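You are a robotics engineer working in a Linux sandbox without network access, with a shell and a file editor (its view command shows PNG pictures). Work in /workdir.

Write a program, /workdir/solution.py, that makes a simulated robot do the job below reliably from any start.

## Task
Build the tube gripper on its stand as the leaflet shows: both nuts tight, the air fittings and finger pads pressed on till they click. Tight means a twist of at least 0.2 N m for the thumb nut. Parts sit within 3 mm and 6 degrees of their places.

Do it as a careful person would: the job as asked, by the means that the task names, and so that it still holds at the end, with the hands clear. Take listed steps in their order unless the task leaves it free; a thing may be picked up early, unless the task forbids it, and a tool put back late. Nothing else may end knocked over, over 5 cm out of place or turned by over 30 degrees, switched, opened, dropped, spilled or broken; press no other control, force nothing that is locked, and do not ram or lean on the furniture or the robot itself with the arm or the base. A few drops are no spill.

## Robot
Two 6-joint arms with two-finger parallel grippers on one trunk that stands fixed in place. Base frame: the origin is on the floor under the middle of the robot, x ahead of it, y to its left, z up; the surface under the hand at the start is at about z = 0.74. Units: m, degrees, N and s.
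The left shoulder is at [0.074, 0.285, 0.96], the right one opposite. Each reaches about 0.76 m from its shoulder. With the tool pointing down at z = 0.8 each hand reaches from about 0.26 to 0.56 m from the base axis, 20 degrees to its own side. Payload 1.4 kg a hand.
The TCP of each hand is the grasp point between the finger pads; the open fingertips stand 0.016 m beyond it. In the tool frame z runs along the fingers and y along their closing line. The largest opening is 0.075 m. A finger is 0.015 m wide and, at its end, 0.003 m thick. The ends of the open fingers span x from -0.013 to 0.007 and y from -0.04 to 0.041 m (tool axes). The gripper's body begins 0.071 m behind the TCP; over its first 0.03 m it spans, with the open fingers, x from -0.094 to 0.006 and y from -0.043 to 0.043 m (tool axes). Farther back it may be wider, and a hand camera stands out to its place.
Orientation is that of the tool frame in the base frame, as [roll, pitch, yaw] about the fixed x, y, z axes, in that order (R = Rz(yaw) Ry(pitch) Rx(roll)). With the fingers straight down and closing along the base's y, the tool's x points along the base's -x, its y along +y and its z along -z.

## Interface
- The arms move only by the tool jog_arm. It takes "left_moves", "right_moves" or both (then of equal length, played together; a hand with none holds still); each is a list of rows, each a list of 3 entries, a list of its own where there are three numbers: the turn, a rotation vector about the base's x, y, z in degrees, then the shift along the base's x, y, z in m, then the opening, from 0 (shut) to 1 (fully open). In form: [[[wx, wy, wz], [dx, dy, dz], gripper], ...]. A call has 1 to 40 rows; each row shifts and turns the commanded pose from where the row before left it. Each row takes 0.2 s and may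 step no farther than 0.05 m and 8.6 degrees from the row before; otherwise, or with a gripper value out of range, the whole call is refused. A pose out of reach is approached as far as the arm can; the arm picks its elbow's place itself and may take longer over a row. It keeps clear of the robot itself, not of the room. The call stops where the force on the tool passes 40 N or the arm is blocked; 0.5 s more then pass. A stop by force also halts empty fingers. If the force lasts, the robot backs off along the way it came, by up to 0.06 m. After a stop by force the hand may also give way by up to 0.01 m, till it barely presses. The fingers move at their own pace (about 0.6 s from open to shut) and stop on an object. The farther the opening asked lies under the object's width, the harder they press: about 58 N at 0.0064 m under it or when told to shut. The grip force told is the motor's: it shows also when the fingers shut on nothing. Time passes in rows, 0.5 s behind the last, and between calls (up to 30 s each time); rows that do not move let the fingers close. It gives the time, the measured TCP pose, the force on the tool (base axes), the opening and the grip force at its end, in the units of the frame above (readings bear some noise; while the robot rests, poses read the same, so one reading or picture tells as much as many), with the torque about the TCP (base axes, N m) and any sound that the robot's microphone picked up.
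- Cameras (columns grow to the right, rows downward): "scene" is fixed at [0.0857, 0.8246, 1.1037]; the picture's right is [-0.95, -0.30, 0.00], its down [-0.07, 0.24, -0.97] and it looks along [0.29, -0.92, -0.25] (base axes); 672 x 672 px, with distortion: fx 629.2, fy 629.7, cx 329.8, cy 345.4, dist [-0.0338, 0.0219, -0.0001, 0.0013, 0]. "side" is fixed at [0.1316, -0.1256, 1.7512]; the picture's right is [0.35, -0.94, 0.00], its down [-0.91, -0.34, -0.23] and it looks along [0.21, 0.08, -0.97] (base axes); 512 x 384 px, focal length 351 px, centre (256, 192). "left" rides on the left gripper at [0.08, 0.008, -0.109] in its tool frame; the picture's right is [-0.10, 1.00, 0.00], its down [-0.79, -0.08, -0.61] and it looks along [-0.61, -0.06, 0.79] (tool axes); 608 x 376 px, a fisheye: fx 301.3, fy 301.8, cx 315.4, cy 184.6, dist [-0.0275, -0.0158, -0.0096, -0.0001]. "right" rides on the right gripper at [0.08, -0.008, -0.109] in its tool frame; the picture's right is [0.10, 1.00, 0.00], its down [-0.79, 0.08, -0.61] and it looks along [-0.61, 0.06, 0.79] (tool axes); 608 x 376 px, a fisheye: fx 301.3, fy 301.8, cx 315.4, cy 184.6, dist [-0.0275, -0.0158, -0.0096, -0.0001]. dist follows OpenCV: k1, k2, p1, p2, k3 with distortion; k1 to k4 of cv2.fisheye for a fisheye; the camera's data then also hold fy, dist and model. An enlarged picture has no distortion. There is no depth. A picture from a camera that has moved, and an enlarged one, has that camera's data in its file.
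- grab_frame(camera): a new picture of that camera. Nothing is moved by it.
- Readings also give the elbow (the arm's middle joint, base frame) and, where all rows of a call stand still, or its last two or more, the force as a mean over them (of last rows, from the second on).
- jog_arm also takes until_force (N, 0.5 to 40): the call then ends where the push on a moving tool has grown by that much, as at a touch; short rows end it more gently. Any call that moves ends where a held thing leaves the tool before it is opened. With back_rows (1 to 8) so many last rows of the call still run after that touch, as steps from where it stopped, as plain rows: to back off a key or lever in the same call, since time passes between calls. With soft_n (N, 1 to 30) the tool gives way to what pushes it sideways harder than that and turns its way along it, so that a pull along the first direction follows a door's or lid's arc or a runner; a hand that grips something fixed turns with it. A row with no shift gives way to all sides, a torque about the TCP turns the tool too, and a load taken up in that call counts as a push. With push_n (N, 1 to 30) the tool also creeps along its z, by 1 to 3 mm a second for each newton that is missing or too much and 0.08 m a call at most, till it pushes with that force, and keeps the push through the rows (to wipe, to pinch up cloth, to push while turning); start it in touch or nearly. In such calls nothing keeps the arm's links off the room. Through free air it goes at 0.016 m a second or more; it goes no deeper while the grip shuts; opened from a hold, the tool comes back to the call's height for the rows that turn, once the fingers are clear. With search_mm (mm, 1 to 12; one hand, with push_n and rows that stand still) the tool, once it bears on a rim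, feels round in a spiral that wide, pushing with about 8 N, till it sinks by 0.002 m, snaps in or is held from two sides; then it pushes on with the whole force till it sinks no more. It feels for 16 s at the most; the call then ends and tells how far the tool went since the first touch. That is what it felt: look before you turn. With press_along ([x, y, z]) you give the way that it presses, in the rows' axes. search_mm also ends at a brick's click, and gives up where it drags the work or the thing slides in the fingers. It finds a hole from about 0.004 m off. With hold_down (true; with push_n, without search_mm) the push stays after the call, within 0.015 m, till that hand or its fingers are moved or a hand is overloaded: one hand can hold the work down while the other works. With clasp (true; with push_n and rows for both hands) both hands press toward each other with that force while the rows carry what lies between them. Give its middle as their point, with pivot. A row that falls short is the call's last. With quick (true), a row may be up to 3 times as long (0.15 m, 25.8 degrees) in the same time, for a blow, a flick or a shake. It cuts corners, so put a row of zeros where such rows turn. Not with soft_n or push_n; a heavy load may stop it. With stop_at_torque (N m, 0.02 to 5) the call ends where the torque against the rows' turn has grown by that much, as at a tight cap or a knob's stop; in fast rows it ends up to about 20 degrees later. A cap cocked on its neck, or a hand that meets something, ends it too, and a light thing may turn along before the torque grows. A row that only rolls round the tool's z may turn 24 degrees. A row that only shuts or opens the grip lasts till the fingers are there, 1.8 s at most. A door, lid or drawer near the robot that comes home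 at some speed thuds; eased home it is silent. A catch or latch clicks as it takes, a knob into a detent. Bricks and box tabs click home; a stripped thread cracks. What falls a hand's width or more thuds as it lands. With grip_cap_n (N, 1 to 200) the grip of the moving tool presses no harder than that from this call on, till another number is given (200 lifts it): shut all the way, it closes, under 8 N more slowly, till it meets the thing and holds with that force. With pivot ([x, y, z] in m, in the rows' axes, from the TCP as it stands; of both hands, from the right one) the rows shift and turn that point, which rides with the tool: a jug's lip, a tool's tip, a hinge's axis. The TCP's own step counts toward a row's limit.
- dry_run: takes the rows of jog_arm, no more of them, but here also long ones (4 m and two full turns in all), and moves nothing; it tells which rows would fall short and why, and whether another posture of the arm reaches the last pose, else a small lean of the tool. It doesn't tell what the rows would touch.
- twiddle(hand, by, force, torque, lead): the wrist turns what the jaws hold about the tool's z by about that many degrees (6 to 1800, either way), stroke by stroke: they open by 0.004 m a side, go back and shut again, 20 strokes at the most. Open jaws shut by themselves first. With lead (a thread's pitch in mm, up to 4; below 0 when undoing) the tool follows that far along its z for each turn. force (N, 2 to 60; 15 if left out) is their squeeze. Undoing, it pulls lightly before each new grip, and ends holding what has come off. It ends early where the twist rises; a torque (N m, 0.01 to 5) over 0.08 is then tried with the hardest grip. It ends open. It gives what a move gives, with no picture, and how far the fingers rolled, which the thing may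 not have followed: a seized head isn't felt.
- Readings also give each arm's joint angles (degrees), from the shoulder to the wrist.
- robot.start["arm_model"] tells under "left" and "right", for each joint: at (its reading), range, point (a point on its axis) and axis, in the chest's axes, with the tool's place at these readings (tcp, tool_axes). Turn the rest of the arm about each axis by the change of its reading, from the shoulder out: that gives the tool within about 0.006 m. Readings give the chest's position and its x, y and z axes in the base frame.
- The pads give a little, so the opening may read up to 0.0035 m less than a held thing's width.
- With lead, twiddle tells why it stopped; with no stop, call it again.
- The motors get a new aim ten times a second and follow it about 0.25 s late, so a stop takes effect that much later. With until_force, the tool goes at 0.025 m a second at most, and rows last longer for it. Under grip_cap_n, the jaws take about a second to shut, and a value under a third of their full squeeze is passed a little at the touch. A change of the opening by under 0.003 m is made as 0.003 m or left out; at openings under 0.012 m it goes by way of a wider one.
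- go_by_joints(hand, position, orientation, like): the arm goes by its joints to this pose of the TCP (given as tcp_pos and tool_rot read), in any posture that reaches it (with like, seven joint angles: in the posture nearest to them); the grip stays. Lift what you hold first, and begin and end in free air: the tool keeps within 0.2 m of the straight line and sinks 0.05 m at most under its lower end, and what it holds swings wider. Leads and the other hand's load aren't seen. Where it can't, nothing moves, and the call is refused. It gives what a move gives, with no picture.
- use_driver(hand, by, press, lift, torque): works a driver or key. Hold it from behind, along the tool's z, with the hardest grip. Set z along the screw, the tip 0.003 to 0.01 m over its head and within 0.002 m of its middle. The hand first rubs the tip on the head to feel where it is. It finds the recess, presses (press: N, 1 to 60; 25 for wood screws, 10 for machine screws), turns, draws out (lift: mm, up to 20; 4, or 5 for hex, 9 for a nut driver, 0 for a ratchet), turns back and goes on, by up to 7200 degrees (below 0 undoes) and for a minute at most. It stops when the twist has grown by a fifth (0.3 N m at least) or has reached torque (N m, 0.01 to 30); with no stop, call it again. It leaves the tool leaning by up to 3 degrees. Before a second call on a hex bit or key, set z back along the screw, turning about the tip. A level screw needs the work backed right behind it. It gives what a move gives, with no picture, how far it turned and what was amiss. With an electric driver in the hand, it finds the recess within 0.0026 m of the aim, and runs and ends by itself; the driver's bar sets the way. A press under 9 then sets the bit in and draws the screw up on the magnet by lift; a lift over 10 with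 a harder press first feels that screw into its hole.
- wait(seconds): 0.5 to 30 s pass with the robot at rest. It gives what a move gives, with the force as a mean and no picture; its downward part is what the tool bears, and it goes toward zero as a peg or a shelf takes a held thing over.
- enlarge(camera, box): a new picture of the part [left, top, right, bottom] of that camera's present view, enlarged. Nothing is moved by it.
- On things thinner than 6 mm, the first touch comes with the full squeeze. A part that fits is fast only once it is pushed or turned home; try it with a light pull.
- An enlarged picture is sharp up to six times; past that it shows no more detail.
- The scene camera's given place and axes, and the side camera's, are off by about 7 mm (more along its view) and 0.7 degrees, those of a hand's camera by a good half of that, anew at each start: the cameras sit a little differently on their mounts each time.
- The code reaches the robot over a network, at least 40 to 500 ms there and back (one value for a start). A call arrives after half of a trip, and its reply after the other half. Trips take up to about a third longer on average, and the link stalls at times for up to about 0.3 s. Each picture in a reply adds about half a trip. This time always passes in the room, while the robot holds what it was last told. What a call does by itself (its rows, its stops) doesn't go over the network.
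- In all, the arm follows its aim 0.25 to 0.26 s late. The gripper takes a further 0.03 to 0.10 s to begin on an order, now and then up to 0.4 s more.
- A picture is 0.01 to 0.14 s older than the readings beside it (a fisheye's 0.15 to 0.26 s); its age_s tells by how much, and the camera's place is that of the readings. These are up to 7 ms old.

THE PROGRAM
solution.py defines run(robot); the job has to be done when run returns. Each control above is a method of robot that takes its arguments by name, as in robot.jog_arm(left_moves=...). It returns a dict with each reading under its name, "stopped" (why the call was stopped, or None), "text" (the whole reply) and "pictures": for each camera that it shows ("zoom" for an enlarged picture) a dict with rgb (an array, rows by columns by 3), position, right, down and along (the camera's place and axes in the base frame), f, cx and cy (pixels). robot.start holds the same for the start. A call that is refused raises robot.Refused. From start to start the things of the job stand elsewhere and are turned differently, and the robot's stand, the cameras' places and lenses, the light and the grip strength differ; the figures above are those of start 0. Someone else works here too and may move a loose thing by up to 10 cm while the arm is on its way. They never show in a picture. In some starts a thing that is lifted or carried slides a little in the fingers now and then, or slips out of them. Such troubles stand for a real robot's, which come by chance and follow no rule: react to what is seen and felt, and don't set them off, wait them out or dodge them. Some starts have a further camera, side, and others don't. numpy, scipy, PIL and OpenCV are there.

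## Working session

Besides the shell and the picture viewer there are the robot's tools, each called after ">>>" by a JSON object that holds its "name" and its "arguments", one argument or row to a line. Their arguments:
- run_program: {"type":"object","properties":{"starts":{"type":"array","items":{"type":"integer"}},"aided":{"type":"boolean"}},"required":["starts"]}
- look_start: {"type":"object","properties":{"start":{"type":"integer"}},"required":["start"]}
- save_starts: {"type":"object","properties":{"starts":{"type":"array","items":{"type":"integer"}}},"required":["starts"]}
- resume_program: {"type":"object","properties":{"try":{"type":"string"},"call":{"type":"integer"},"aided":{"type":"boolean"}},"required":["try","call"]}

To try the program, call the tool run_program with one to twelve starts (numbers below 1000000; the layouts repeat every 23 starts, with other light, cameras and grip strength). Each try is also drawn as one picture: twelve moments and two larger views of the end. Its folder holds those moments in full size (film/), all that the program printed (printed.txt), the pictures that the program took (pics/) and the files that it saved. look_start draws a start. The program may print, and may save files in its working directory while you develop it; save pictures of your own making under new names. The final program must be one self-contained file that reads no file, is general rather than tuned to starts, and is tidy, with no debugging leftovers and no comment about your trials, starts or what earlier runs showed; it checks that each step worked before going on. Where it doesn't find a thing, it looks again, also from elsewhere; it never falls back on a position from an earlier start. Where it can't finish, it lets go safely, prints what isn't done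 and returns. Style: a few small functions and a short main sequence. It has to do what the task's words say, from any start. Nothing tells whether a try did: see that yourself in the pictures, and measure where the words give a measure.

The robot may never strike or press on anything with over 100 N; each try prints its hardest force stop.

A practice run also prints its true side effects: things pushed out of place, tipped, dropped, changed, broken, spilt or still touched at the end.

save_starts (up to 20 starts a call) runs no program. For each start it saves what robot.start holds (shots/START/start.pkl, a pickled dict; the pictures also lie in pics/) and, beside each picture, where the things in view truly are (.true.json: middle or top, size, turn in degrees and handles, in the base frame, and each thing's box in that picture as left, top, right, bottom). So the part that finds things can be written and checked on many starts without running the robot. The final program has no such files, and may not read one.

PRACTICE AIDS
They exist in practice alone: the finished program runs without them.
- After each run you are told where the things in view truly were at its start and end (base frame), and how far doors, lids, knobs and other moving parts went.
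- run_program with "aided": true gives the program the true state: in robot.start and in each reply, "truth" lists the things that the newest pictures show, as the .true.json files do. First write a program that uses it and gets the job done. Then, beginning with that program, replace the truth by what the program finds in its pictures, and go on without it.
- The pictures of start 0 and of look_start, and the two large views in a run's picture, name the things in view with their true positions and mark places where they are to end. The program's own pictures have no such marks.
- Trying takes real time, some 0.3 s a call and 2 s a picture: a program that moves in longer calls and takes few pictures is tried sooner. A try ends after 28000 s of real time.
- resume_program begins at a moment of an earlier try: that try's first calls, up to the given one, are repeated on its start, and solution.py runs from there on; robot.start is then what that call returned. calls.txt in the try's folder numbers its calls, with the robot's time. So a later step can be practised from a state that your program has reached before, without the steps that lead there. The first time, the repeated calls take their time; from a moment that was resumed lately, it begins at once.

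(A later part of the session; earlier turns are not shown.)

```bash
cd /workdir; cat src/i_plan.py src/j_hand.py
```

```text
# ---------------------------------------------------------------- choosing grips

# Where a part may be gripped: the part's axis along which the fingers close, the width there, the point, and a cost.
FITTING_HOLDS = (("y", 13.7, (0, 0, 29), 0), ("y", 13.7, (0, 0, 35), 2), ("y", 15, (0, 0, 12), 5), ("z", 37.7, (0, 0, 18.8), 7))
HOLDS = {
    "dowel": [("y", 8, (0, 0, z), cost) for z, cost in ((25, 0), (20, 0.5), (12, 0.5), (7, 0))] + [("z", 32, (0, 0, 16), 5)],
    "spacer": [("y", 44, (x, 0, 6), abs(x) / 20) for x in (0, -25, 25, -50, 50)],
    "body": (("x", 42, (0, 0, 100), 0), ("x", 42, (0, 0, 91), 0.3), ("y", 29.6, (0, 0, 59), 1.5),
             ("y", 10, (18, 0, 105), 6), ("y", 10, (-18, 0, 105), 6)),
    "nut": (("y", 25.5, (0, 0, 10.5), 0), ("z", 16, (0, 0, 8), 5)),
    "sensor": [(axis, width, (0, 0, z), cost) for axis, width in (("y", 8), ("x", 10)) for z, cost in ((37, 0), (12, 2))]
              + [("z", 44, (0, 0, 22), 6)],
    "red fitting": FITTING_HOLDS,
    "blue fitting": FITTING_HOLDS,
    "finger": [(axis, width, (0, 0, z), 0) for axis, width in (("y", 20), ("x", 16)) for z in (24, 10)]
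              + [("z", 34, (0, 0, 17), 4)],
    "pad": [(axis, width, (0, 0, z), cost) for axis, width in (("y", 20), ("x", 16)) for z, cost in ((11, 0), (15, 0.3))]
           + [("z", 20, (0, 0, 10), 3)],
}
CLOSINGS = {"x": (0, 0, 90), "y": (0, 0, 0), "z": (90, 0, 0)}
TOUCHES = ((0, 8, 0), (0, 12, 0.5), (3.5, 13, 1.5), (-4, 13, 1.5))  # x and z on the finger's face, and a cost
ROOMS = ((16, 6, 0), (11, 2, 2), (5, 2, 6), (4, 0, 9))  # opening beyond the width, margin round the hand, and a cost
REGRIP, RISE = 6, 45
HANDY = ((400, 300), (400, -300), (330, 0), (400, 130), (400, -130))
Move = collections.namedtuple("Move", "arm skew grip width opening T release final")


@functools.cache
def grips(kind):
    """The tool's poses in the part's frame, by grip and by the part's symmetry, with each grip's width and cost."""
    spins, rows = KINDS[kind].spins, []
    for (axis, width, point, cost), (x, z, more), lean, flip in itertools.product(
            HOLDS[kind], TOUCHES, range(-180, 180, 15), (0, 180)):
        if (flip and spins > 1 and axis != "z") or (lean and spins > 2 and axis == "z"):
            continue
        G = at(*point) @ pose(CLOSINGS[axis]) @ spin(Z, flip) @ spin(Y, 180 - lean) @ at(-x, 0, -z)
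        points = place(G, np.vstack(hand_points(round(width + 2)))[::2])
        if outside(SHAPES[kind].planes, points).min() > 0 and (kind != "body" or x == 0):
            rows.append((spin(Z, np.arange(spins) * 360 / spins) @ G, width, cost + more))
    return [np.array(column) for column in zip(*rows)]


def elbow_room(arm, relief, T, rise):
    """The joints' leeway at tool poses and that far above them; none where the wrist's motor would touch something."""
    q = arm.reach(T)
    room = leeway(q)
    i = np.flatnonzero(room > 0)
    motor = (arm.footing @ frames(arm.base, q[i])[4] @ [-65, 0, 0, 1])[:, :3]
    room[i] = np.minimum(room[i], leeway(arm.reach(lifted(T[i], rise)))) * (motor[:, 2] - relief.height(motor, 38) > 40)
    return room


def rate(arm, relief, kind, poses, leaning, rise=RISE):
    """For each pose of a part and each grip: the cost, the best of the alike grips, and the opening."""
    G, widths, costs = grips(kind)
    slope, down = np.einsum("nj,kvja->ankv", poses[:, 2, :3], G[..., :3, 1:3])
    n, k, v = np.nonzero((down < -0.2) & (abs(slope) < 0.7))
    T = poses[n] @ G[k, v]
    room = elbow_room(arm, relief, T, rise)
    cost = costs[k] + (angle(T[:, :3, 2], -Z) / leaning) ** 2 + (18 - room).clip(0) / 5 + 8 * slope[n, k, v] ** 2
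    cost += (angle(T[:, :3, :3] @ [-0.55, 0, 0.83], -Z) - 35).clip(0) ** 2 / leaning ** 2
    cost += abs(poses[n, 2, 2]) * {"dowel": 2, "sensor": 3}.get(kind, 0)  # on end they topple easily
    for old in arm.mishaps:
        cost += 4 * (norm((T - old)[:, :3, 3], axis=1) < 70) * (norm((T - old)[:, :3, :3], axis=(1, 2)) < 0.5)
    table, openings = np.full(down.shape, np.inf), np.zeros(down.shape)
    for width, (more, margin, dearer) in itertools.product(np.unique(widths), ROOMS):
        i = np.flatnonzero((widths[k] == width) & (room > 3) & np.isinf(table[n, k, v]))
        i = i[relief.clears(T[i], width + more, margin)]
        i = i[relief.clears(T[i], width - 3, 0)]
        table[n[i], k[i], v[i]], openings[n[i], k[i], v[i]] = cost[i] + dearer, width + more
    best = table.argmin(2)[..., None]
    return table.min(2), best[..., 0], np.take_along_axis(openings, best, 2)[..., 0]


def resting_places(bench, relief, thing):
    """Poses in which a thing could be put down: flat, clear of others and handy for the arms."""
    spots = place(bench.one("board").T, np.mgrid[-400:281:12, -140:141:12, 0:1].reshape(3, -1).T)
    spots[:, 2] = relief.height(spots)
    spots = spots[(spots[:, 0] > 265) & (spots[:, 2] < BOARD + 1)]
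    distances, poses = norm(spots[:, :2] - np.array(HANDY)[:, None], axis=2), []
    for turn in np.vstack([turns[::2] for turns in rests(thing.kind)]):
        if abs(turn[2, :3]).max() > 0.999 or thing.kind == "body":
            points = spots[:, None] + place(turn, thing.shape.edges[::8, :3])
            room = sum(relief.height(points, margin).max(1) - relief.height(points, -4).min(1) < 1 for margin in (8, 16, 28))
            poses += [at(*spots[i]) @ turn for i in set((distances - 130 * room + 999 * (room == 0)).argmin(1)) if room[i]]
    return np.array(poses).reshape(-1, 4, 4)


def tipped(thing, poses):
    """A pad's resting poses, tipped a little in four ways. Let go so, it drops onto its face."""
    tilts = (15 * X, -15 * X, 15 * Y, -15 * Y) if thing.kind == "pad" else ()
    return [at(z=2.3) @ poses @ about(thing.shape.middle, pose(tilt)) for tilt in tilts]


def skews(thing):
    """Ways to take a thing a little askew, which the closing fingers put right, and their costs. The first is square."""
    yaws, leans, lifts = np.reshape(np.meshgrid((0, -12, 12, -24, 24), (0, -5, 5), (0, 2)), (3, -1))
    costs = abs(yaws) / 4 + abs(leans) / 5 + lifts / 2
    poses = about(thing.middle(), at(z=lifts) @ spin(Z, yaws) @ spin(Y, leans)) @ thing.T
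    return inv(thing.T) @ poses, costs + 2 * (costs > 0)


def plan(bench, thing, goals, rise, leaning):
    """The next move for a thing: to one of the goals, or to a resting place from where another grip gets it there."""
    relief, (G, widths, _), (askew, dearer) = bench.relief(thing), grips(thing.kind), skews(thing)

    def both(poses, *details):
        return [np.hstack(tables) for tables in zip(*(rate(arm, relief, thing.kind, poses, *details) for arm in bench.arms))]

    here, poses = both(thing.T @ askew, 50), np.array(goals)
    there, first = both(poses, leaning, rise), here[0] + dearer[:, None]
    total = first[0] + there[0]
    stages = () if total.min() < there[0].min() + REGRIP + 3 else resting_places(bench, relief, thing)
    if len(stages):
        drops = np.vstack([stages, *tipped(thing, stages)])
        between, onward = both(drops, 50), there[0].min(0)
        for _ in range(3):
            later = np.resize((between[0][:len(stages)] + onward).min(1), len(drops))
            via = between[0] + REGRIP + (later + 2 * (np.arange(len(drops)) >= len(stages)))[:, None]
            onward = np.minimum(onward, via.min(0))
        total, poses = np.vstack([total, first.min(0) + via]), np.vstack([poses, drops])
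        there = [np.vstack(pair) for pair in zip(there, between)]
    if np.isinf(total.min()):
        raise Trouble(f"no grip gets the {thing.kind} to its place")
    total += min(bench.failures, 4) * 1.5 * bench.dice.random(total.shape[1])
    n, column = np.unravel_index(total.argmin(), total.shape)
    k, s = column % len(G), 0 if n < len(goals) else first[:, column].argmin()
    grip = G[k, here[1][s, column]]
    return Move(bench.arms[column // len(G)], askew[s], grip, widths[k], here[2][s, column] + dearer[s] / 2,
                poses[n] @ G[k, there[1][n, column]] @ inv(grip), there[2][n, column], n < len(goals))


# ---------------------------------------------------------------- picking and placing

def fit_stand(bench, view, reach=9):
    """Corrects the pose of the stand, with all that is on it, from a view."""
    stand, fits = bench.one("stand"), []
    for reach, turn in ((reach, 1), (14, 1.5), (30, 4)):
        fits.append(match(view, stand, bench.without(stand), reach, spread([0.5, 0.5, turn], [1 + reach / 3, 1 + reach / 3, 2.5])))
        if fits[-1].support > 0.62:
            break
    if not plausible("stand", max(fits, key=by_merit)):
        bench.astray = True
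        raise Trouble("the stand is not where it was")
    stand.T = max(fits, key=by_merit).T


def refind_stand(bench):
    stand = bench.one("stand")
    view, T = look(bench, stand.middle(), 170, 330), stand.T
    guesses = [copy.copy(stand) for _ in range(5)]
    for guess, turn in zip(guesses, range(-24, 25, 12)):
        guess.T = T @ spin(Z, turn)
    fit = max((match(view, guess, (), 35, spread(3, 20)) for guess in guesses), key=by_merit)
    stand.T = fit.T if plausible("stand", fit, 0.1) else T
    if stand.T is T:
        spot_stand([view, *sweep(bench)], stand)
    bench.astray = False


def observe(bench, arm, thing):
    """Corrects a loose thing's pose from where the arm is. Tells whether it was seen."""
    view = arm.shoot(thing.middle(), 0.85 * thing.shape.radius + 14)
    fits = [match(view, Thing(thing.kind, T), bench.without(thing), 8, spread(3, 4)) for T in ends(thing.kind, thing.T)]
    fit = fits[-1] if fits[-1].merit > fits[0].merit + 6 else fits[0]
    if plausible(thing.kind, fit):
        thing.T = fit.T
        seat(bench, thing, view)
    return plausible(thing.kind, fit)


def show_load(bench, arm, least):
    """A view of the load, from at least that much higher, where nothing stands between it and the camera."""
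    solids, corners = planes_of(bench.without(arm.load)), arm.load.shape.corners
    poses = lifted(arm.tool(arm.goal), np.arange(least, 70, 12))
    for T in poses[leeway(arm.reach(poses)) > 0]:
        if not hidden(solids, place(T @ arm.hold, corners), (T @ arm.mount)[:3, 3], 2).any():
            if norm(T - arm.tool(arm.goal)) > 1:
                arm.glide(T)
            break
    view = arm.shoot(arm.load.middle(), arm.load.shape.radius + 8)
    if not arm.holds():
        raise Trouble(f"the {arm.load.kind} slipped out")
    return view


def feel_hold(bench, arm):
    """Corrects how the load sits between the fingers: a little, or more if two views show it slid or turned."""
    thing, others, view = arm.load, bench.without(arm.load), show_load(bench, arm, 0)
    about_tool = gap(arm.hold, about(10 * Z, nudge(np.eye(6) / 1e3)) @ arm.hold) * 1e3
    cov = about_tool.T @ spread([0.7, 1.2, 0.7], [1.5, 0.5, 1.5]) @ about_tool
    fit = match(view, thing, others, 6, cov / (12 if arm.clarity else 1))
    for turns, lead in (([0], 0.05), (range(-30, 31, 10), 0.12)):
        if fit.support < 0.93 * (arm.clarity or 0.8) - lead + 0.05:
            poses = view.tool @ about(10 * Z, spin(Y, np.array(turns))) @ arm.hold
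            other = max((match(view, Thing(thing.kind, T), others, 12, 10 * cov) for T in poses), key=by_merit)
            fit = other if other.support > fit.support + lead and plausible(thing.kind, other) else fit
    sight, shift = unit(thing.middle() - view.eye), thing.middle(fit.T) - thing.middle()
    end_on = 0.75 * ramp(abs(sight @ thing.T[:3, 2]), 0.85, 0.94)  # then the picture tells little of the distance
    hold = inv(view.tool) @ at(*-end_on * sight * (sight @ shift)) @ fit.T
    seen = fit.support > max(0.3, 0.75 * arm.clarity) and fit.colour > 0.35
    if plausible(thing.kind, fit) and norm(np.cross(sight, shift)) > 2:
        holds, view = np.array([arm.hold, inv(view.tool) @ fit.T]), show_load(bench, arm, 12)
        old, new = (refine(view, thing.shape, T, T, cov / 12, (), (5, 3, 2)) for T in view.tool @ holds)
        seen = new.merit > old.merit or norm(thing.middle(new.T) - thing.middle(old.T)) < 1
    if seen:
        arm.hold, thing.T, arm.clarity = hold, view.tool @ hold, arm.clarity or fit.support


def above(bench, arm, T, least, *widths):
    """The pose at least that far above a tool pose from which hand and load can move off, or the highest in reach."""
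    poses = lifted(T, np.arange(0, 130, 5))
    poses = poses[:max(1, np.cumprod(leeway(arm.reach(poses)) > [-9] + [0] * 25).sum())]
    fine = free(arm, bench.relief(), poses, 12, *widths) & (poses[:, 2, 3] > T[2, 3] + least - 1)
    return poses[fine.argmax() if fine.any() else -1]


def approach(bench, arm, T, least, *opening):
    """Takes the arm to above a tool pose."""
    bench.travel(arm, arm.reach(above(bench, arm, T, least, *opening)), *opening)


def rise(bench, arm, least=25):
    """Goes up till the hand can move off and, if it is empty, shut."""
    arm.glide(above(bench, arm, arm.tool(arm.goal), least, arm.width, arm.width if arm.load else 0))


def pick(bench, thing, move):
    """Takes a thing up, if it is seen to be where the move expects it. Tells whether it was."""
    arm, expected, grip = move.arm, thing.T, move.skew @ move.grip
    approach(bench, arm, thing.T @ grip, RISE, move.opening)
    if not observe(bench, arm, thing):
        if not inspect(bench, thing, [arm]):
            bench.things.remove(thing)
            bench.phantoms.append(thing)
            raise Trouble(f"the {thing.kind} is not where it was")
        if norm(thing.middle() - thing.middle(expected)) > 8 or not alike(thing.shape, thing.T, expected):
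            return False
        thing.T = at(*thing.middle() - thing.middle(expected)) @ expected
        approach(bench, arm, thing.T @ grip, RISE, move.opening)
    if thing.T[:3, 2] @ expected[:3, 2] < 0:
        return False
    T = thing.T @ grip
    arm.settle(lifted(T, min(30, (arm.tool(arm.goal) - T)[2, 3] - 5)), 1.5)
    arm.settle(T, 1.2, 3, 6)
    if (arm.tool(arm.q) - T)[2, 3] > min(5.5, 3 + bench.failures if "fitting" in thing.kind else 9):
        raise Trouble(f"the fingers do not get down beside the {thing.kind}")
    arm.drive(0)
    if arm.width > move.width + 2:
        arm.drive(0)
    if abs(arm.width + 1 - move.width) > 3:
        release(bench, arm, move.opening)
        raise Trouble(f"the fingers missed the {thing.kind}")
    arm.load, arm.hold, arm.clarity = thing, inv(arm.under_load()) @ thing.T @ move.skew, 0
    arm.hold[1, 3], arm.source = inv(move.grip)[1, 3], move._replace(T=thing.T @ move.skew, release=move.opening)
    rise(bench, arm, RISE)
    feel_hold(bench, arm)
    return True


def release(bench, arm, opening):
    """Lets go where the tool is, and rises."""
    arm.load = None
    arm.relax()
    arm.drive(arm.q, arm.q, opening)
    rise(bench, arm)


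def put_down(bench, move):
    arm, thing = move.arm, move.arm.load
    approach(bench, arm, move.T @ inv(arm.hold), 25)
    feel_hold(bench, arm)
    T = move.T @ inv(arm.hold)
    arm.settle(at(z=8) @ T, 2)
    arm.glide(T, 4, -1.5 * Z)
    arm.drive(arm.command(arm.reach(at(z=(arm.tool(arm.q) - T)[2, 3]) @ T)))
    release(bench, arm, move.release)
    up = max((side * axis for side in BOTH for axis in thing.T[:3, :3].T), key=Z.dot)
    if thing.kind == "pad" and angle(up, Z) > 8:
        thing.T = at(z=-2.3) @ about(thing.middle(), inv(facing(up))) @ thing.T


def fetch(bench, thing, goals, height, leaning=27):
    """Gets a thing into a grip that suits one of the goals, putting it down on the way if need be."""
    bench.sought = thing
    for _ in range(6):
        move = plan(bench, thing, goals, height, leaning)
        if pick(bench, thing, move):
            if move.final:
                return move
            put_down(bench, move)
    raise Trouble(f"the {thing.kind} does not come into a suitable grip")


def hardship(bench, thing, poses, obstacles):
    """For each pose of a thing, what the best grip on it would cost with these further obstacles about."""
    relief = Relief(bench.without(thing) + obstacles)
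    return np.min([rate(arm, relief, thing.kind, poses, 50)[0].min(1) for arm in bench.arms], 0)


def set_aside(bench, thing, obstacles):
    """Puts a thing down where it is easy to get at, clear of all others and of these further obstacles."""
    places = resting_places(bench, Relief(bench.without(thing) + obstacles), thing)
    if not len(places):
        raise Trouble(f"there is no room for the {thing.kind}")
    costs = hardship(bench, thing, places, obstacles)
    put_down(bench, fetch(bench, thing, places[costs <= costs.min() + 5], RISE, 50))


def make_room(bench, thing):
    """Moves away the loose parts that lie close beside a thing."""
    for other in bench.parts():
        if other is not thing and outside(other.planes(), place(thing.T, thing.shape.corners)).min() < 18:
            set_aside(bench, other, [])


def recover(bench, trouble=None):
    """After a trouble: puts back what a hand holds, gets the hands clear, and forgets a part that gave trouble."""
    doubtful = bench.sought if trouble else None
    if trouble:
        print(f"Trying again: {trouble}")
        bench.failures += 1
    for arm in bench.arms:
        arm.mishaps.append(arm.tool(arm.q))
        if arm.holds():
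            with contextlib.suppress(Trouble):
                arm.glide(arm.tool(arm.q))
                rise(bench, arm, 0)
                put_down(bench, arm.source)
                doubtful = None
        if arm.load or not free(arm, bench.relief(), arm.tool(arm.q)[None], 11)[0]:
            with contextlib.suppress(Trouble):
                release(bench, arm, arm.width + 8 if arm.opening < arm.width - 3 else arm.opening)
    if doubtful in bench.things:
        bench.things.remove(doubtful)
        bench.phantoms += [doubtful] * (doubtful.kind in ("dowel", "finger"))
        bench.unknown = TALLEST if doubtful.kind == "body" else bench.unknown
```

```bash
cd /workdir; cat src/h_look.py
```

```text
# ---------------------------------------------------------------- looking round

def look(bench, point, radius, distance, azimuth=0, slant=20, arms=None):
    """A view of a point past shut fingers, from as near that azimuth and slant as an arm gets."""
    azimuths, slants, factors = np.reshape(np.meshgrid(range(-100, 101, 10), range(3, 76, 8), (0.85, 1, 1.2, 1.5, 1.9)), (3, -1))
    relief, options = bench.relief(), []
    others = [planes for planes in planes_of(bench.things) if outside([planes], point) > 3]
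    for arm in arms or [arm for arm in bench.arms if not arm.load]:
        T = downward(heading(point - arm.base) + azimuths, slants - 19)
        eyes = point - (distance * factors)[:, None] * (T[:, :3, :3] @ unit(np.array([-0.33, 0, 0.94])))
        T[:, :3, 3] = eyes - T[:, :3, :3] @ arm.mount[:3, 3]
        q = arm.reach(T)
        cost = (0.5 * abs(azimuths - azimuth) + abs(slants - slant) + 60 * abs(factors - 1)
                + 0.08 * abs(q - arm.goal).sum(1) + 60 * hidden(others, eyes, point))
        fine = np.flatnonzero((leeway(q) > 5) & (T[:, 1, 3] * arm.sign > -160))
        fine = fine[np.argsort(cost[fine])[:400]]
        options += [(cost[i], arm, q[i]) for i in fine[relief.clears(T[fine], 0, 16, 20)]]
    if not options:
        raise Trouble("no camera gets a view")
    _, arm, q = min(options, key=by_first)
    bench.travel(arm, q, 0)
    return arm.shoot(point, radius)


def fit_mount(bench, arm):
    """Finds how the camera sits on the hand from where it sees the fingertips."""
    for yaw in (20, -30, 70):
        bench.travel(arm, arm.reach(at(340, 400 * arm.sign, 985) @ downward(yaw * arm.sign)), 75)
        arm.drive(75)
        view = arm.shoot(arm.tool(arm.q)[:3, 3], 62)
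        view.camera, view.eye, view.hand, shape = arm.mount, arm.mount[:3, 3], [], fingertips(arm.width)
        fit = max((refine(view, shape, T, np.eye(4), spread(0.3, 4.5), (), (12, 8, 5, 3, 2))
                   for reach in (8, 16) for T in search(view, shape, np.eye(4), reach)), key=by_merit)
        if fit.support > 0.68:
            arm.mount = inv(fit.T) @ arm.mount
            return
    raise Trouble(f"the {arm.side} camera does not make out its fingers")


class Calibration:
    """Solves for each arm's joint offsets, camera mount and footing, and for the landmarks' poses, from sightings."""

    def __init__(self, arms):
        self.arms, self.mounts = arms, np.array([arm.mount for arm in arms])
        self.sightings, self.marks, self.guesses = {}, [], []
        self.doubts = [1.3, 0.7, 0.7, 1.9, 1.3, 3, *[0.3] * 6, 0.5, 0.5, 0.01, 3, 3, 3] * 2

    def add(self, mark, doubts):
        self.marks.append(mark)
        self.guesses.append(mark.T)
        self.doubts += doubts

    def sight(self, views, mark, reach, cov):
        for view in views:
            view.locate()
            fit = match(view, mark, [other for other in self.marks if other is not mark], reach, cov)
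            if fit.support > 0.45 and fit.merit > 40:
                self.sightings[view, mark] = inv(view.camera) @ fit.T, fit.cov
                self.adjust()
        for view in views:
            view.locate()

    def corrections(self, x):
        """For both arms: the joints' offsets, the mounts and the footings."""
        own, bases = x[:36].reshape(2, 18), at(*np.array([arm.base for arm in self.arms]).T)
        return own[:, :6], nudge(own[:, 6:12]) @ self.mounts, bases @ nudge(own[:, 12:]) @ inv(bases)

    def adjust(self):
        seen, covs = map(np.array, zip(*self.sightings.values()))
        arms, marks = np.array([(self.arms.index(view.arm), self.marks.index(mark)) for view, mark in self.sightings]).T
        bases, q = np.array([self.arms[i].base for i in arms]).T, np.array([view.q for view, _ in self.sightings])

        def misfit(x):
            offset, mount, footing = (both[arms] for both in self.corrections(x))
            poses = self.guesses @ nudge(x[36:].reshape(-1, 6))
            return gap(seen, inv(footing @ frames(bases, q + offset)[-1] @ mount) @ poses[marks])

        x, prior = np.zeros(len(self.doubts)), np.array(self.doubts) ** -2.0
        for round_ in range(5):
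            errors = misfit(x)
            J = np.stack([misfit(x + step) - errors for step in np.eye(len(x)) / 1e3], -1) * 1e3
            total, pull = np.diag(prior), -prior * x
            for arm, error, rows, cov in zip(arms, errors, J, covs):
                play = 0.1 * rows[:, 18 * arm:18 * arm + 6]
                weight = inv(cov + play @ play.T)
                weight /= 1 + (round_ > 1) * (error @ weight @ error) / 15
                total, pull = total + rows.T @ weight @ rows, pull - rows.T @ weight @ error
            x += solve(total, pull)
        for arm, *own in zip(self.arms, *self.corrections(x)):
            arm.offset, arm.mount, arm.footing = own
        for mark, guess, step in zip(self.marks, self.guesses, x[36:].reshape(-1, 6)):
            mark.T = guess @ nudge(step)


def spot_stand(views, stand):
    """Finds the stand anew, in the view that shows it best."""
    fits = []
    for view in views:
        for _, pixel in sorted(seeds(view, "stand", []), key=by_first)[-2:]:
            for fit in identify(view, "stand", pixel, BOARD + 3, ())[:3]:
                fits.append(refine(view, stand.shape, fit.T, fit.T, spread(2, 3)))
    fits = [fit for fit in fits if plausible("stand", fit)]
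    if not fits:
        raise Trouble("the stand is not to be seen")
    T = max(fits, key=by_merit).T
    stand.T = at(*T[:2, 3], BOARD + 31) @ spin(Z, heading(T[:3, 0]))


def spot_parcel(bench, views):
    """Adds the parcel beside the board, if there is one, to the things that the hands keep clear of."""
    parcel = Thing("parcel", bench.one("board").T @ at(400, 125))
    for view in itertools.chain(views, (look(bench, parcel.middle(), 150, 350, azimuth) for azimuth in (0, 60))):
        fit = match(view, parcel, (), 35, spread([0.3, 0.3, 3], [20, 20, 1]))
        if fit.support > 0.5 and fit.merit > 150:
            return bench.things.append(Thing("parcel", fit.T))


def orbit(bench, arm, point):
    angles = (80, 20, 300), (50, 45, 280), (0, 50, 330), (-50, 45, 280), (-80, 20, 300)
    return [look(bench, point, 135, distance, azimuth, slant, [arm]) for azimuth, slant, distance in angles]


def sample_board(arm, views, stand):
    """Takes the board's colour, as this arm's camera shows it, from round the stand."""
    around = place(stand.T, ring(1, -31, corners=90) * [270, 200, 1] - 10 * Y)
    rgb = np.vstack([view.sample(view.pixels(around)[None])[0][view.shows(around)] for view in views if view.arm is arm])
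    warmth = rgb[:, 0] / (rgb[:, 2] + 1)
    arm.board_colour = np.median(rgb[warmth > np.percentile(warmth, 40)], 0)


def calibrate(bench):
    """Finds the stand and the board, and calibrates both arms and their cameras on them."""
    left, right = bench.arms
    views = []
    for arm, sides in ((left, (390, 160)), (right, (-170, 50))):
        fit_mount(bench, arm)
        views += [look(bench, np.array([460, y, BOARD]), 260, 400, 35 * bench.failures, arms=[arm]) for y in sides]
        arm.board_colour = np.median(views[-1].rgb.reshape(-1, 3), 0)
    stand, calibration = Thing("stand", None), Calibration(bench.arms)
    spot_stand(views, stand)
    calibration.add(stand, [1, 1.5, 5, 20, 20, 1.5])
    views += orbit(bench, right, stand.middle()) + orbit(bench, left, stand.middle())
    for reach in (35, 6):
        calibration.sight(views, stand, reach, spread(5, 20))
    for arm in bench.arms:
        sample_board(arm, views, stand)
    board = Thing("board", find_board(views[:4], stand.planes()))
    calibration.add(board, [0.05, 0.05, 2, 10, 10, 0.2])
    views += orbit(bench, right, place(board.T, np.array([[200, 50, 0]]))[0])
    for reach in (8, 3):
        calibration.sight(views, board, reach, spread(1, 6))
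    if min(sum(view.arm is arm for view, _ in calibration.sightings) for arm in bench.arms) < 5:
        raise Trouble("the arms could not be calibrated")
    bench.things += [board, Thing("leaflet", board.T), stand]
    spot_parcel(bench, views[2:4])


def match(view, thing, others, reach, cov):
    """Fits a thing that should be within reach of where it is thought to be."""
    shape, blockers = thing.shape, blockers_of(view, others, thing.middle(), thing.shape.radius + reach)
    starts = [thing.T, slide(view, shape, thing.T, reach, blockers, min(2.5, 0.3 + reach / 15))[1]]
    for turn in (range(-12, 13, 4) if reach > 20 else [0]) if shape.radius > 50 else ():
        starts += search(view, shape, thing.T @ spin(Z, turn), 1.3 * reach, blockers)[:1 if turn else 3]
    return max((refine(view, shape, T, thing.T, cov, blockers) for T in starts), key=by_merit)


def seat(bench, thing, view):
    """Moves a loose thing along the line of sight till it rests on what is under it, as nearly as that is known."""
    relief, way = bench.relief(thing), unit(thing.middle() - view.eye)
    racked = 11 < relief.height(thing.middle()) - BOARD < 16 and abs(thing.T[2, 2]) > 0.95
    above = (Relief((), BOARD) if racked else relief).headroom(thing.T[None], thing.shape.edges[:, :3], -4)[0]
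    if -6 < above < 9:
        thing.T = at(*way * (above - np.clip(above, 0.5, 3)) / max(0.6, -way[2])) @ thing.T


def sweep(bench, attempt=0):
    """Views that cover the board and the table round it."""
    spots = [(x, y, 0) for x, way in zip((-260, -90, 80, 250), BOTH * 2) for y in (130, -90)[::way]]
    spots = place(bench.one("board").T, np.array(spots) * (1, 1.2, 0.85, 1.35)[attempt % 4])
    return [look(bench, point, 135, 330, (0, 50, -50)[attempt % 3]) for point in spots]


def on_table(bench, point):
    x, y, _ = place(inv(bench.one("board").T), point[None])[0]
    return abs(x) < 420 + 20 * bench.failures and -250 < y < 270


def confusion(view, thing, things):
    """How much of a thing lies over what is known or out of sight, and how full of strange edges the view is round it."""
    hull = cv2.convexHull(np.int32(view.pixels(place(thing.T, thing.shape.corners)) / 2))
    zoom, vacant = view.zoom(thing.middle()) / 2, free_pixels(view, things)
    inner = cv2.fillConvexPoly(np.zeros_like(vacant), hull, 1)
    band = cv2.dilate(inner, np.ones((int(18 * zoom) | 1,) * 2)) - cv2.dilate(inner, np.ones((int(5 * zoom) | 1,) * 2))
    edges = view.maps(2)[8:, 40:-40, 40:-40].max(0) * vacant / 255
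    clear = (inner * cv2.erode(vacant, np.ones((int(4 * zoom) | 1,) * 2))).sum() / max(inner.sum(), cv2.contourArea(hull), 1)
    return 1 - clear, (edges * band).sum() / (band.sum() + 1)


def sheen(view, dowel):
    """How much a view speaks for a steel bar there: bluish, with a gleam, the same all along, and ending there."""
    middle, axis = dowel.middle(), dowel.T[:3, 2]
    across = np.outer(np.linspace(-3.5, 3.5, 12), unit(np.cross(axis, view.eye - middle)))
    grid = middle + np.arange(-26, 27)[:, None, None] * axis + across
    red, blue, light = tones(view.sample(view.pixels(grid)), view.arm.board_colour)
    change = sum(abs(tone - tone[16:37].mean(0)).mean(1) for tone in (2 * blue, light))
    stop = min(change[:7].mean(), change[-7:].mean()) / (change[16:37].mean() + 0.02)
    bluest, profile = np.percentile(blue[10:43], 98), light[16:37].mean(0)
    gleam = 0.2 * ramp(profile.max() - profile[[0, -1]].max(), 0.2, 0.45)
    unlike = 0.5 * ramp(bluest, 0.25, 0.17) + (bluest > 0.47 or np.median(red[10:43]) < -0.25 or profile.max() < -0.6)
    return np.clip(0.2 * (stop - 2.2) + gleam, -0.4 * (abs(axis[2]) < 0.7), 0.2) - unlike


def cap(view, dowel):
    """How much a view speaks for the end of an upright steel bar there: a disc that is even, bluish and stands out."""
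    top, circle = dowel.middle() + 16 * dowel.T[:3, 2] * np.sign(dowel.T[2, 2]), ring(2, 0, corners=16)
    around = place(facing(view.eye - top), circle)
    _, blue, light = tones(view.sample(view.pixels(top + np.array([0.7 * circle, 1.8 * circle, 5.5 * around, 7 * around]))),
                           view.arm.board_colour)
    contrast = max(tone[:2].mean() - np.median(tone[2:]) for tone in (blue, light / 5))
    return 0.35 * ramp(contrast, 0.03, 0.11) * ramp(light[:2].std(), 0.12, 0.05) * ramp(blue[:2].mean(), 0.1, 0.2) - 0.1


def credit(view, kind, fit, things):
    """How much a fit speaks for a thing of that kind; a true one comes well above zero."""
    thing, score = Thing(kind, fit.T), min(fit.support - KINDS[kind].support, fit.colour - 0.3)
    if thing.shape.radius < 50:
        overlap, clutter = confusion(view, thing, things)
        plain = kind == "finger" or kind == "dowel" and (fit.support < 0.72 or abs(fit.T[2, 2]) < 0.9)
        score -= max(0, overlap - 0.15) * (0.9 if plain else 0.3) + max(0, clutter - 0.3)
    if kind == "dowel":
        score += sheen(view, thing) + (cap(view, thing) if abs(fit.T[2, 2]) > 0.9 else 0)
    return score


def floors(bench, point):
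    """The heights at which something near a point may rest."""
    x, y, _ = place(inv(bench.one("board").T), point[None])[0]
    beyond, stand = max(abs(x) - 300, abs(y) - 160), Relief(bench.all("stand")).height(point)
    return [floor for floor, there in ((TABLE, beyond > -16), (BOARD, beyond < 16), (stand, stand > TABLE)) if there]


def candidates(bench, kind, views, patience):
    """Things of a kind that the views may show and that are not known yet, the likeliest first."""
    found = [(1, Thing(kind, bench.one("board").T @ at(x, 35))) for x in (135, 180) if kind == "sensor"]
    cues = [(cue, view, pixel, view.points(pixel[None], BOARD + 10)[0])
            for view in views for cue, pixel in seeds(view, kind, bench.things)]
    cues = sorted((cue for cue in cues if on_table(bench, cue[3])), key=lambda cue: -cue[0])
    for _, view, pixel, point in cues[:60 if kind == "dowel" else 10]:
        if not any(score > 0.25 and hidden(thing.planes(), view.points(pixel[None], 700), view.eye, 3)[0]
                   for score, thing in found):
            fits = identify(view, kind, pixel, np.mean(floors(bench, point)[:2]), blockers_of(view, bench.things, point, 40))
            scored = [(credit(view, kind, fit, bench.things), Thing(kind, fit.T)) for fit in fits[:3]]
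            found += sorted(scored, key=by_first)[-1:]
    return [thing for score, thing in sorted(found, key=by_first)[::-1] if score > -0.02 - 0.015 * patience]


def inspect(bench, thing, arms=None):
    """Looks closely at a supposed thing, from more sides till it is clear how it lies. Tells whether it is there."""
    shape, kind, others, views, poses = thing.shape, thing.kind, bench.without(thing), [], [thing.T]
    for azimuth, slant in ((0, 30), (70, 45), (-70, 45)):
        view = look(bench, thing.middle(), shape.radius + 26, 165 + 1.3 * shape.radius, azimuth, slant, arms)
        views.append(view)
        blockers = blockers_of(view, others, thing.middle(), shape.radius + 20)
        expected = view.pixels(place(thing.T, telling(kind)[None]))[0]
        spots = sorted((pixel for _, pixel in seeds(view, kind, others)), key=lambda pixel: norm(pixel - expected))
        spots = [pixel for pixel in spots[:1] if 5 < norm(pixel - expected) / view.zoom(thing.middle()) < 28]
        for pixel, floor in itertools.product([expected] + spots, floors(bench, thing.middle())):
            poses += [T for fit in identify(view, kind, pixel, floor, blockers)[:4] for T in ends(kind, fit.T)]
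        table = [[match(view, Thing(kind, T), others, 8, spread(4, 4)) for view in views] for T in poses]
        middles = np.array([[thing.middle(fit.T) for fit in row] for row in table])
        merits = [sum(fit.merit for fit in row) for row in table] - 6 * len(views) * norm(middles.std(1), axis=1)
        n = merits.argmax()
        credits = np.array([credit(view, kind, fit, others) for view, fit in zip(views, table[n])])
        best = table[n][credits.argmax()]
        if credits.max() < 0:
            return False
        thing.T = best.T
        seat(bench, thing, views[credits.argmax()])
        rivals = [merit for merit, row, middle in zip(merits, table, middles)
                  if not alike(shape, row[0].T, best.T) or norm((middle - middles[n]).mean(0)) > 6]
        if merits[n] > max(rivals, default=0) + 0.2 * best.merit and credits.sum() > 0.22:
            break
    return np.sort(credits)[-2:].sum() > 0.2


def gather(bench, kind, views, patience):
    """Adds the things of a kind that the views show and a closer look confirms."""
    def vacant(thing):
        point = thing.middle()
        return (bench.relief().height(point, -8) < point[2] + 5 or kind == "sensor" or bench.unknown > TABLE) and all(
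            norm(point - other.middle()) > 9 for other in bench.parts())

    tried = []
    for thing in candidates(bench, kind, views, patience) if bench.lacks(kind) else ():
        point = thing.middle()
        misses = sum(other.kind == kind and norm(other.middle() - point) < 14 for other in bench.phantoms)
        if bench.lacks(kind) and misses <= patience and vacant(thing) and all(norm(point - old) > 12 for old in tried):
            tried.append(point)
            with contextlib.suppress(Trouble):
                found = inspect(bench, thing) and vacant(thing)
                (bench.things if found else bench.phantoms).append(thing)


def review(bench, views):
    """Forgets the loose parts that the views should show but do not, unless a closer look finds them."""
    for thing in bench.parts():
        others, corners = bench.without(thing), place(thing.T, thing.shape.corners)
        fits = [match(view, thing, others, 4, spread(2, 3)) for view in views if view.frames(corners).all()
                and view.shows(thing.middle()[None], blockers_of(view, others, thing.middle(), 5))[0]]
        with contextlib.suppress(Trouble):
            if fits and not any(plausible(thing.kind, fit) for fit in fits) and not inspect(bench, thing):
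                bench.things.remove(thing)


def learn(bench, views, patience):
    """Adds all the parts that are not known yet and that the views show."""
    for kind in list(KINDS)[1:]:
        gather(bench, kind, views, patience)
        bench.unknown = TALLEST if bench.lacks("body") else TABLE


def survey(bench, needed, near=None):
    """Looks for the parts that are not known, near a point first and then all over, till a needed one is found."""
    for attempt in range(0 if near is None else -1, 5):
        views = [look(bench, near, 135, 330)] if attempt < 0 else sweep(bench, attempt + bench.failures)
        review(bench, views if attempt < 0 or bench.failures else [])
        learn(bench, views, 1 + 2 * max(attempt, 0))
        if bench.all(needed):
            return
    raise Trouble(f"no {needed} is to be seen")


def take_stock(bench):
    """Looks for all the parts, and once more if some are missing."""
    survey(bench, "body")
    if any(map(bench.lacks, HOLDS)):
        learn(bench, sweep(bench, 1), 3)
```

```bash
cd /workdir; cat src/k_fit.py
```

```text
# ---------------------------------------------------------------- fitting parts

# Offsets at which to feel for a hole: along the camera's line of sight, where pictures tell least, and across it.
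TAPS = ((0, 0), (0, 0), (1, 0), (-1, 0), (0, 1), (0, -1), (0, 0), (2, 0), (-2, 0), (1, 1), (-1, -1), (1, -1), (-1, 1),
        (0, 2), (0, -2), (3, 0), (-3, 0))
SHAKES = ((0, 0), (3, 0), (0, 3), (-3, 0), (0, -3))


def watch(bench, arm, step, reach=9):
    """Corrects the stand's pose from what the arm sees round a seat."""
    middle = Thing(step.kind, bench.one("stand").T @ step.seat).middle()
    fit_stand(bench, arm.shoot(middle, 45 + SHAPES[step.kind].radius), reach)


def push_home(arm, most, clicks):
    """Pushes down where the tool is, harder and harder, till more than that many clicks have been heard."""
    start = arm.tool(arm.goal)
    with contextlib.suppress(Stopped):
        for force in range(10, most + 1, 4):
            if arm.clicks == clicks and norm((arm.under_load() - start)[:2, 3]) < 5:
                arm.drive(arm.command(arm.goal, -force * Z), pace=6)
    arm.drive(arm.command(arm.goal), pace=15)


def insert(bench, step, thing):
    """Takes a part to its seat, feels for the hole, slides the part in and lets go."""
    stand, shape = bench.one("stand"), thing.shape
    ways = [np.eye(4)] + [about(shape.middle, spin(Y, 180))] * (step.kind in END_FOR_END)
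    spare = 4 * (step.kind == "pad")  # the fingertips must stay well above the finger under a pad
    move = fetch(bench, thing, stand.T @ step.seat @ at(z=-spare) @ np.array(ways), step.entry + 20 + spare)
    arm, seat, clicks = move.arm, at(z=spare) @ inv(stand.T) @ move.T, move.arm.clicks
    slack = 0  # how much higher than thought the rim was felt

    def tool(height, offset=(0, 0)):
        return stand.T @ at(*offset, height + slack) @ seat @ inv(arm.hold)

    def position():
        return thing.middle(inv(stand.T) @ arm.under_load() @ arm.hold) - thing.middle(seat) - slack * Z

    def push(height, offset, force, pace=4):
        """Pushes the part down towards a height, and tells at which it ends."""
        with contextlib.suppress(Stopped):
            arm.glide(tool(height, offset), pace, -force * Z)
        if not arm.holds():
            raise Trouble(f"the {step.kind} slipped out")
        return position()[2]

    approach(bench, arm, tool(step.entry), 15)
    watch(bench, arm, step)
    bench.touched = True
    sight = unit((inv(stand.T) @ tool(0) @ arm.mount - seat)[:3, 3])
    axes = spin(Z, heading(sight))[:2, :2] * [1.2 + 0.6 * norm(sight[:2]) ** 2, 1.2]
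    centre = np.zeros(2)
    for tap in TAPS:
        offset = centre + axes @ tap
        if not any(tap):
            arm.glide(tool(step.entry + 15))
            feel_hold(bench, arm)
            if not bench.relief().clears(tool(step.proud)[None], move.release, 0, -3)[0]:
                raise Trouble(f"the {step.kind} has slid too far in the fingers")
            arm.settle(tool(step.entry + 7), 1.5, 1)
            watch(bench, arm, step, 3)
        arm.settle(tool(step.entry + (6 if any(tap) else 3), offset), 0.8)
        height = push(step.entry - 9, offset, step.push)
        drift = position()[:2] - offset
        if norm(drift) > 5.5:  # it has slid off to one side
            centre -= 3 * unit(drift)
            arm.glide(tool(step.entry + 6, offset + drift))
        elif height < step.entry - 3.5:
            break
        slack = np.clip(slack + height - step.entry, slack, 6)
    else:
        raise Trouble(f"the {step.kind} does not go in")
    for more, shake in zip((3, 4, 5, 6, 6), SHAKES):
        before, height = height, push(step.proud - 2, offset + shake, step.push + more)
        if height < step.proud + (3.5 if height > before - 1 else 1.5):
            break
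    if height < -5 and arm.clicks == clicks and step.proud:
        raise Trouble(f"the {step.kind} has gone down beside its place")
    height = push(max(height, 0), offset, step.push, 12)
    if step.kind in CLICKING:
        push_home(arm, 26, clicks)
    elif push(height, offset, 0, 12) + slack > step.entry - 3.5:
        raise Trouble(f"the {step.kind} jams")
    bench.things.remove(thing)
    with counting_on(bench, thing):
        release(bench, arm, move.release)


@contextlib.contextmanager
def counting_on(bench, thing):
    """For a while, takes a thing to be there."""
    bench.things.append(thing)
    try:
        yield
    finally:
        bench.things = bench.without(thing)


def sighted(bench, step):
    """The step's part as it is seen on its hole or post, or None."""
    stand, shape, fits = bench.one("stand"), SHAPES[step.kind], []
    for azimuth in (0, 70, -70):
        top = place(stand.T @ step.seat, Z[None] * (shape.corners[:, 2].max() - 6))[0]
        with counting_on(bench, Thing(step.kind, stand.T @ step.seat @ at(z=step.proud))):
            view = look(bench, top, 40 + shape.radius, 170 + shape.radius, azimuth, 45)
            fit_stand(bench, view)
        blockers = blockers_of(view, bench.things, top, shape.radius)
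        fits += [refine(view, shape, T, T, spread(1, [0.6, 0.6, 3]), blockers, (5, 3, 2))
                 for T in stand.T @ step.seat @ at(z=np.arange(0, step.entry + 2, 2.5))]
        if plausible(step.kind, max(fits, key=by_merit)):
            return Thing(step.kind, max(fits, key=by_merit).T)
    return None


def press(bench, step, thing):
    """Presses on a push-fit part with the shut fingertips."""
    stand, relief, top = bench.one("stand"), bench.relief(), thing.shape.corners[:, 2].max()
    yaws, leans = np.mgrid[0:360:15, -40:41:10].reshape(2, -1)
    spot = inv(stand.T) @ thing.T @ at(*bench.dice.uniform(-1, 1, 2), top)
    touches = spot @ downward(yaws, leans) @ at(-6 * np.sign(leans), 0, -16)
    options = []
    for arm in bench.arms:
        q = arm.reach(stand.T @ touches)
        room = elbow_room(arm, relief, stand.T @ touches, 30)
        for i in np.flatnonzero((room > 4) & relief.clears(at(z=-5) @ stand.T @ touches, 0, 6)):
            give = arm.strain(q[i], thing.middle(), -30 * Z, 0)
            if leeway(q[i] + give) > -6:
                options.append(((leans[i] / 15) ** 2 + abs(give).max() / 4 + max(0, 15 - room[i]) / 5
                                + 2 * bench.dice.random(), arm, touches[i]))
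    if not options:
        raise Trouble(f"no finger gets at the {step.kind}")
    _, arm, touch = min(options, key=by_first)
    clicks = arm.clicks
    with counting_on(bench, thing):
        approach(bench, arm, stand.T @ touch, 25, 0)
        watch(bench, arm, step)
        for _ in range(4):
            arm.settle(at(z=5) @ stand.T @ touch, 0.8)
            arm.glide(stand.T @ touch, 3, -3 * Z)
            if norm((arm.under_load() - stand.T @ touch)[:2, 3]) < 1.3:
                break
        push_home(arm, 30, clicks)
        rise(bench, arm, 30)


def strokes(bench, step):
    """The arm and the run of grips, in the stand's frame, that turn a nut farthest at one go."""
    stand, relief, options = bench.one("stand"), bench.relief(), []
    for arm, lean in itertools.product(bench.arms, range(-60, 61, 10)):
        grips = step.seat @ at(z=13.5) @ downward(-np.arange(0, 720, 3), lean) @ at(z=-8)
        fine = elbow_room(arm, relief, stand.T @ grips, 25) > 3
        fine[fine] = relief.clears(stand.T @ grips[fine], 35, 4, 1)
        runs = [list(run) for usable, run in itertools.groupby(range(len(grips)), fine.__getitem__) if usable]
        options += [(len(run) / (1 + (lean / 35) ** 2) * (1 + 0.2 * bench.failures * bench.dice.random()), arm, grips[run])
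                    for run in runs if len(run) > 4]
    if not options:
        raise Trouble("no hand gets at the nut")
    return max(options, key=by_first)[1:]


def screw(bench, step):
    """Turns a nut down, stroke by stroke, till the fingers slip on it against a firm twist. Tells whether they did."""
    stand = bench.one("stand")
    arm, grips = strokes(bench, step)
    approach(bench, arm, stand.T @ grips[0], 30, 35)
    watch(bench, arm, step)
    arm.settle(at(z=20) @ stand.T @ grips[0], 1.5)
    arm.settle(stand.T @ grips[0], 1)
    path = arm.reach(stand.T @ grips[np.linspace(0, len(grips) - 1, 1 + (len(grips) + 3) // 5).round().astype(int)])
    twists, stiff, firm, stroke = [0.1] * 3, 0, 0, path[:1]
    for _ in range(9 * 120 // (len(grips) - 1) + 12):
        back, stroke = [arm.command(q) for q in stroke[::-1]], path[:2] if stiff else path
        try:
            turn = [arm.command(q, -2 * Z) for q in stroke]
            reply = arm.drive(arm.command(arm.q), 35, *back, 35, 16 if stiff else 20, *turn, quick=not stiff)
            twists.append(reply[arm.side + "_wrist_torque"][2])
            twist = twists[-1] - min(np.median(twists), 0.12)
            stiff, firm = (stiff + 1, firm + (twist > max(0.22, 0.36 - 0.02 * stiff))) if twist > 0.1 else (0, 0)
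        except Stopped:
            stiff += 1
        if firm > 1 and stiff > 2:
            break
    release(bench, arm, 35)
    return firm > 1


def retrieve(bench):
    """Looks round the part that was last taken in hand, if that has gone astray or given trouble."""
    last, bench.sought = bench.sought, None
    if last and (bench.failures or last not in bench.things):
        survey(bench, last.kind, last.middle() * [1, 1, 0] + BOARD * Z)


def loose(bench, kind):
    """A loose part of a kind; it is looked for if none is known."""
    retrieve(bench)
    if not bench.all(kind):
        survey(bench, kind)
    return bench.all(kind)[bench.failures % len(bench.all(kind))]


def install(bench, step):
    """Does one step of the leaflet, and goes on trying till the part is seen to sit right and is fast."""
    seen, height, fast, presses, bench.failures = None, 0, False, 0, 0
    clicks = sum(arm.clicks for arm in bench.arms)
    for arm in bench.arms:
        arm.mishaps = []
    for _ in range(16):
        try:
            if bench.astray:
                refind_stand(bench)
            if bench.touched:
                seen, bench.touched = sighted(bench, step), False
                height = seen and (inv(bench.one("stand").T @ step.seat) @ seen.T)[2, 3]
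            clicked = step.kind in CLICKING and sum(arm.clicks for arm in bench.arms) > clicks
            if seen and height < 2.5 + 1.5 * clicked and (fast or clicked or not step.proud):
                bench.done, bench.sought = bench.done + 1, None
                bench.one("stand").shape = built(bench.done)
                return
            bench.touched = bool(seen)
            if not seen:
                thing = loose(bench, step.kind)
                if bench.failures % 3 == 2:
                    make_room(bench, thing)
                insert(bench, step, thing)
            elif height > step.proud + 4.5 or not step.proud:
                with counting_on(bench, seen):
                    insert(bench, step, seen)
            elif step.kind == "nut":
                fast = screw(bench, step)
            else:
                press(bench, step, seen)
                presses += height < 2.5
                fast = presses > 2
        except Trouble as trouble:
            recover(bench, trouble)
    raise Trouble(f"the {step.kind} could not be fitted")
```

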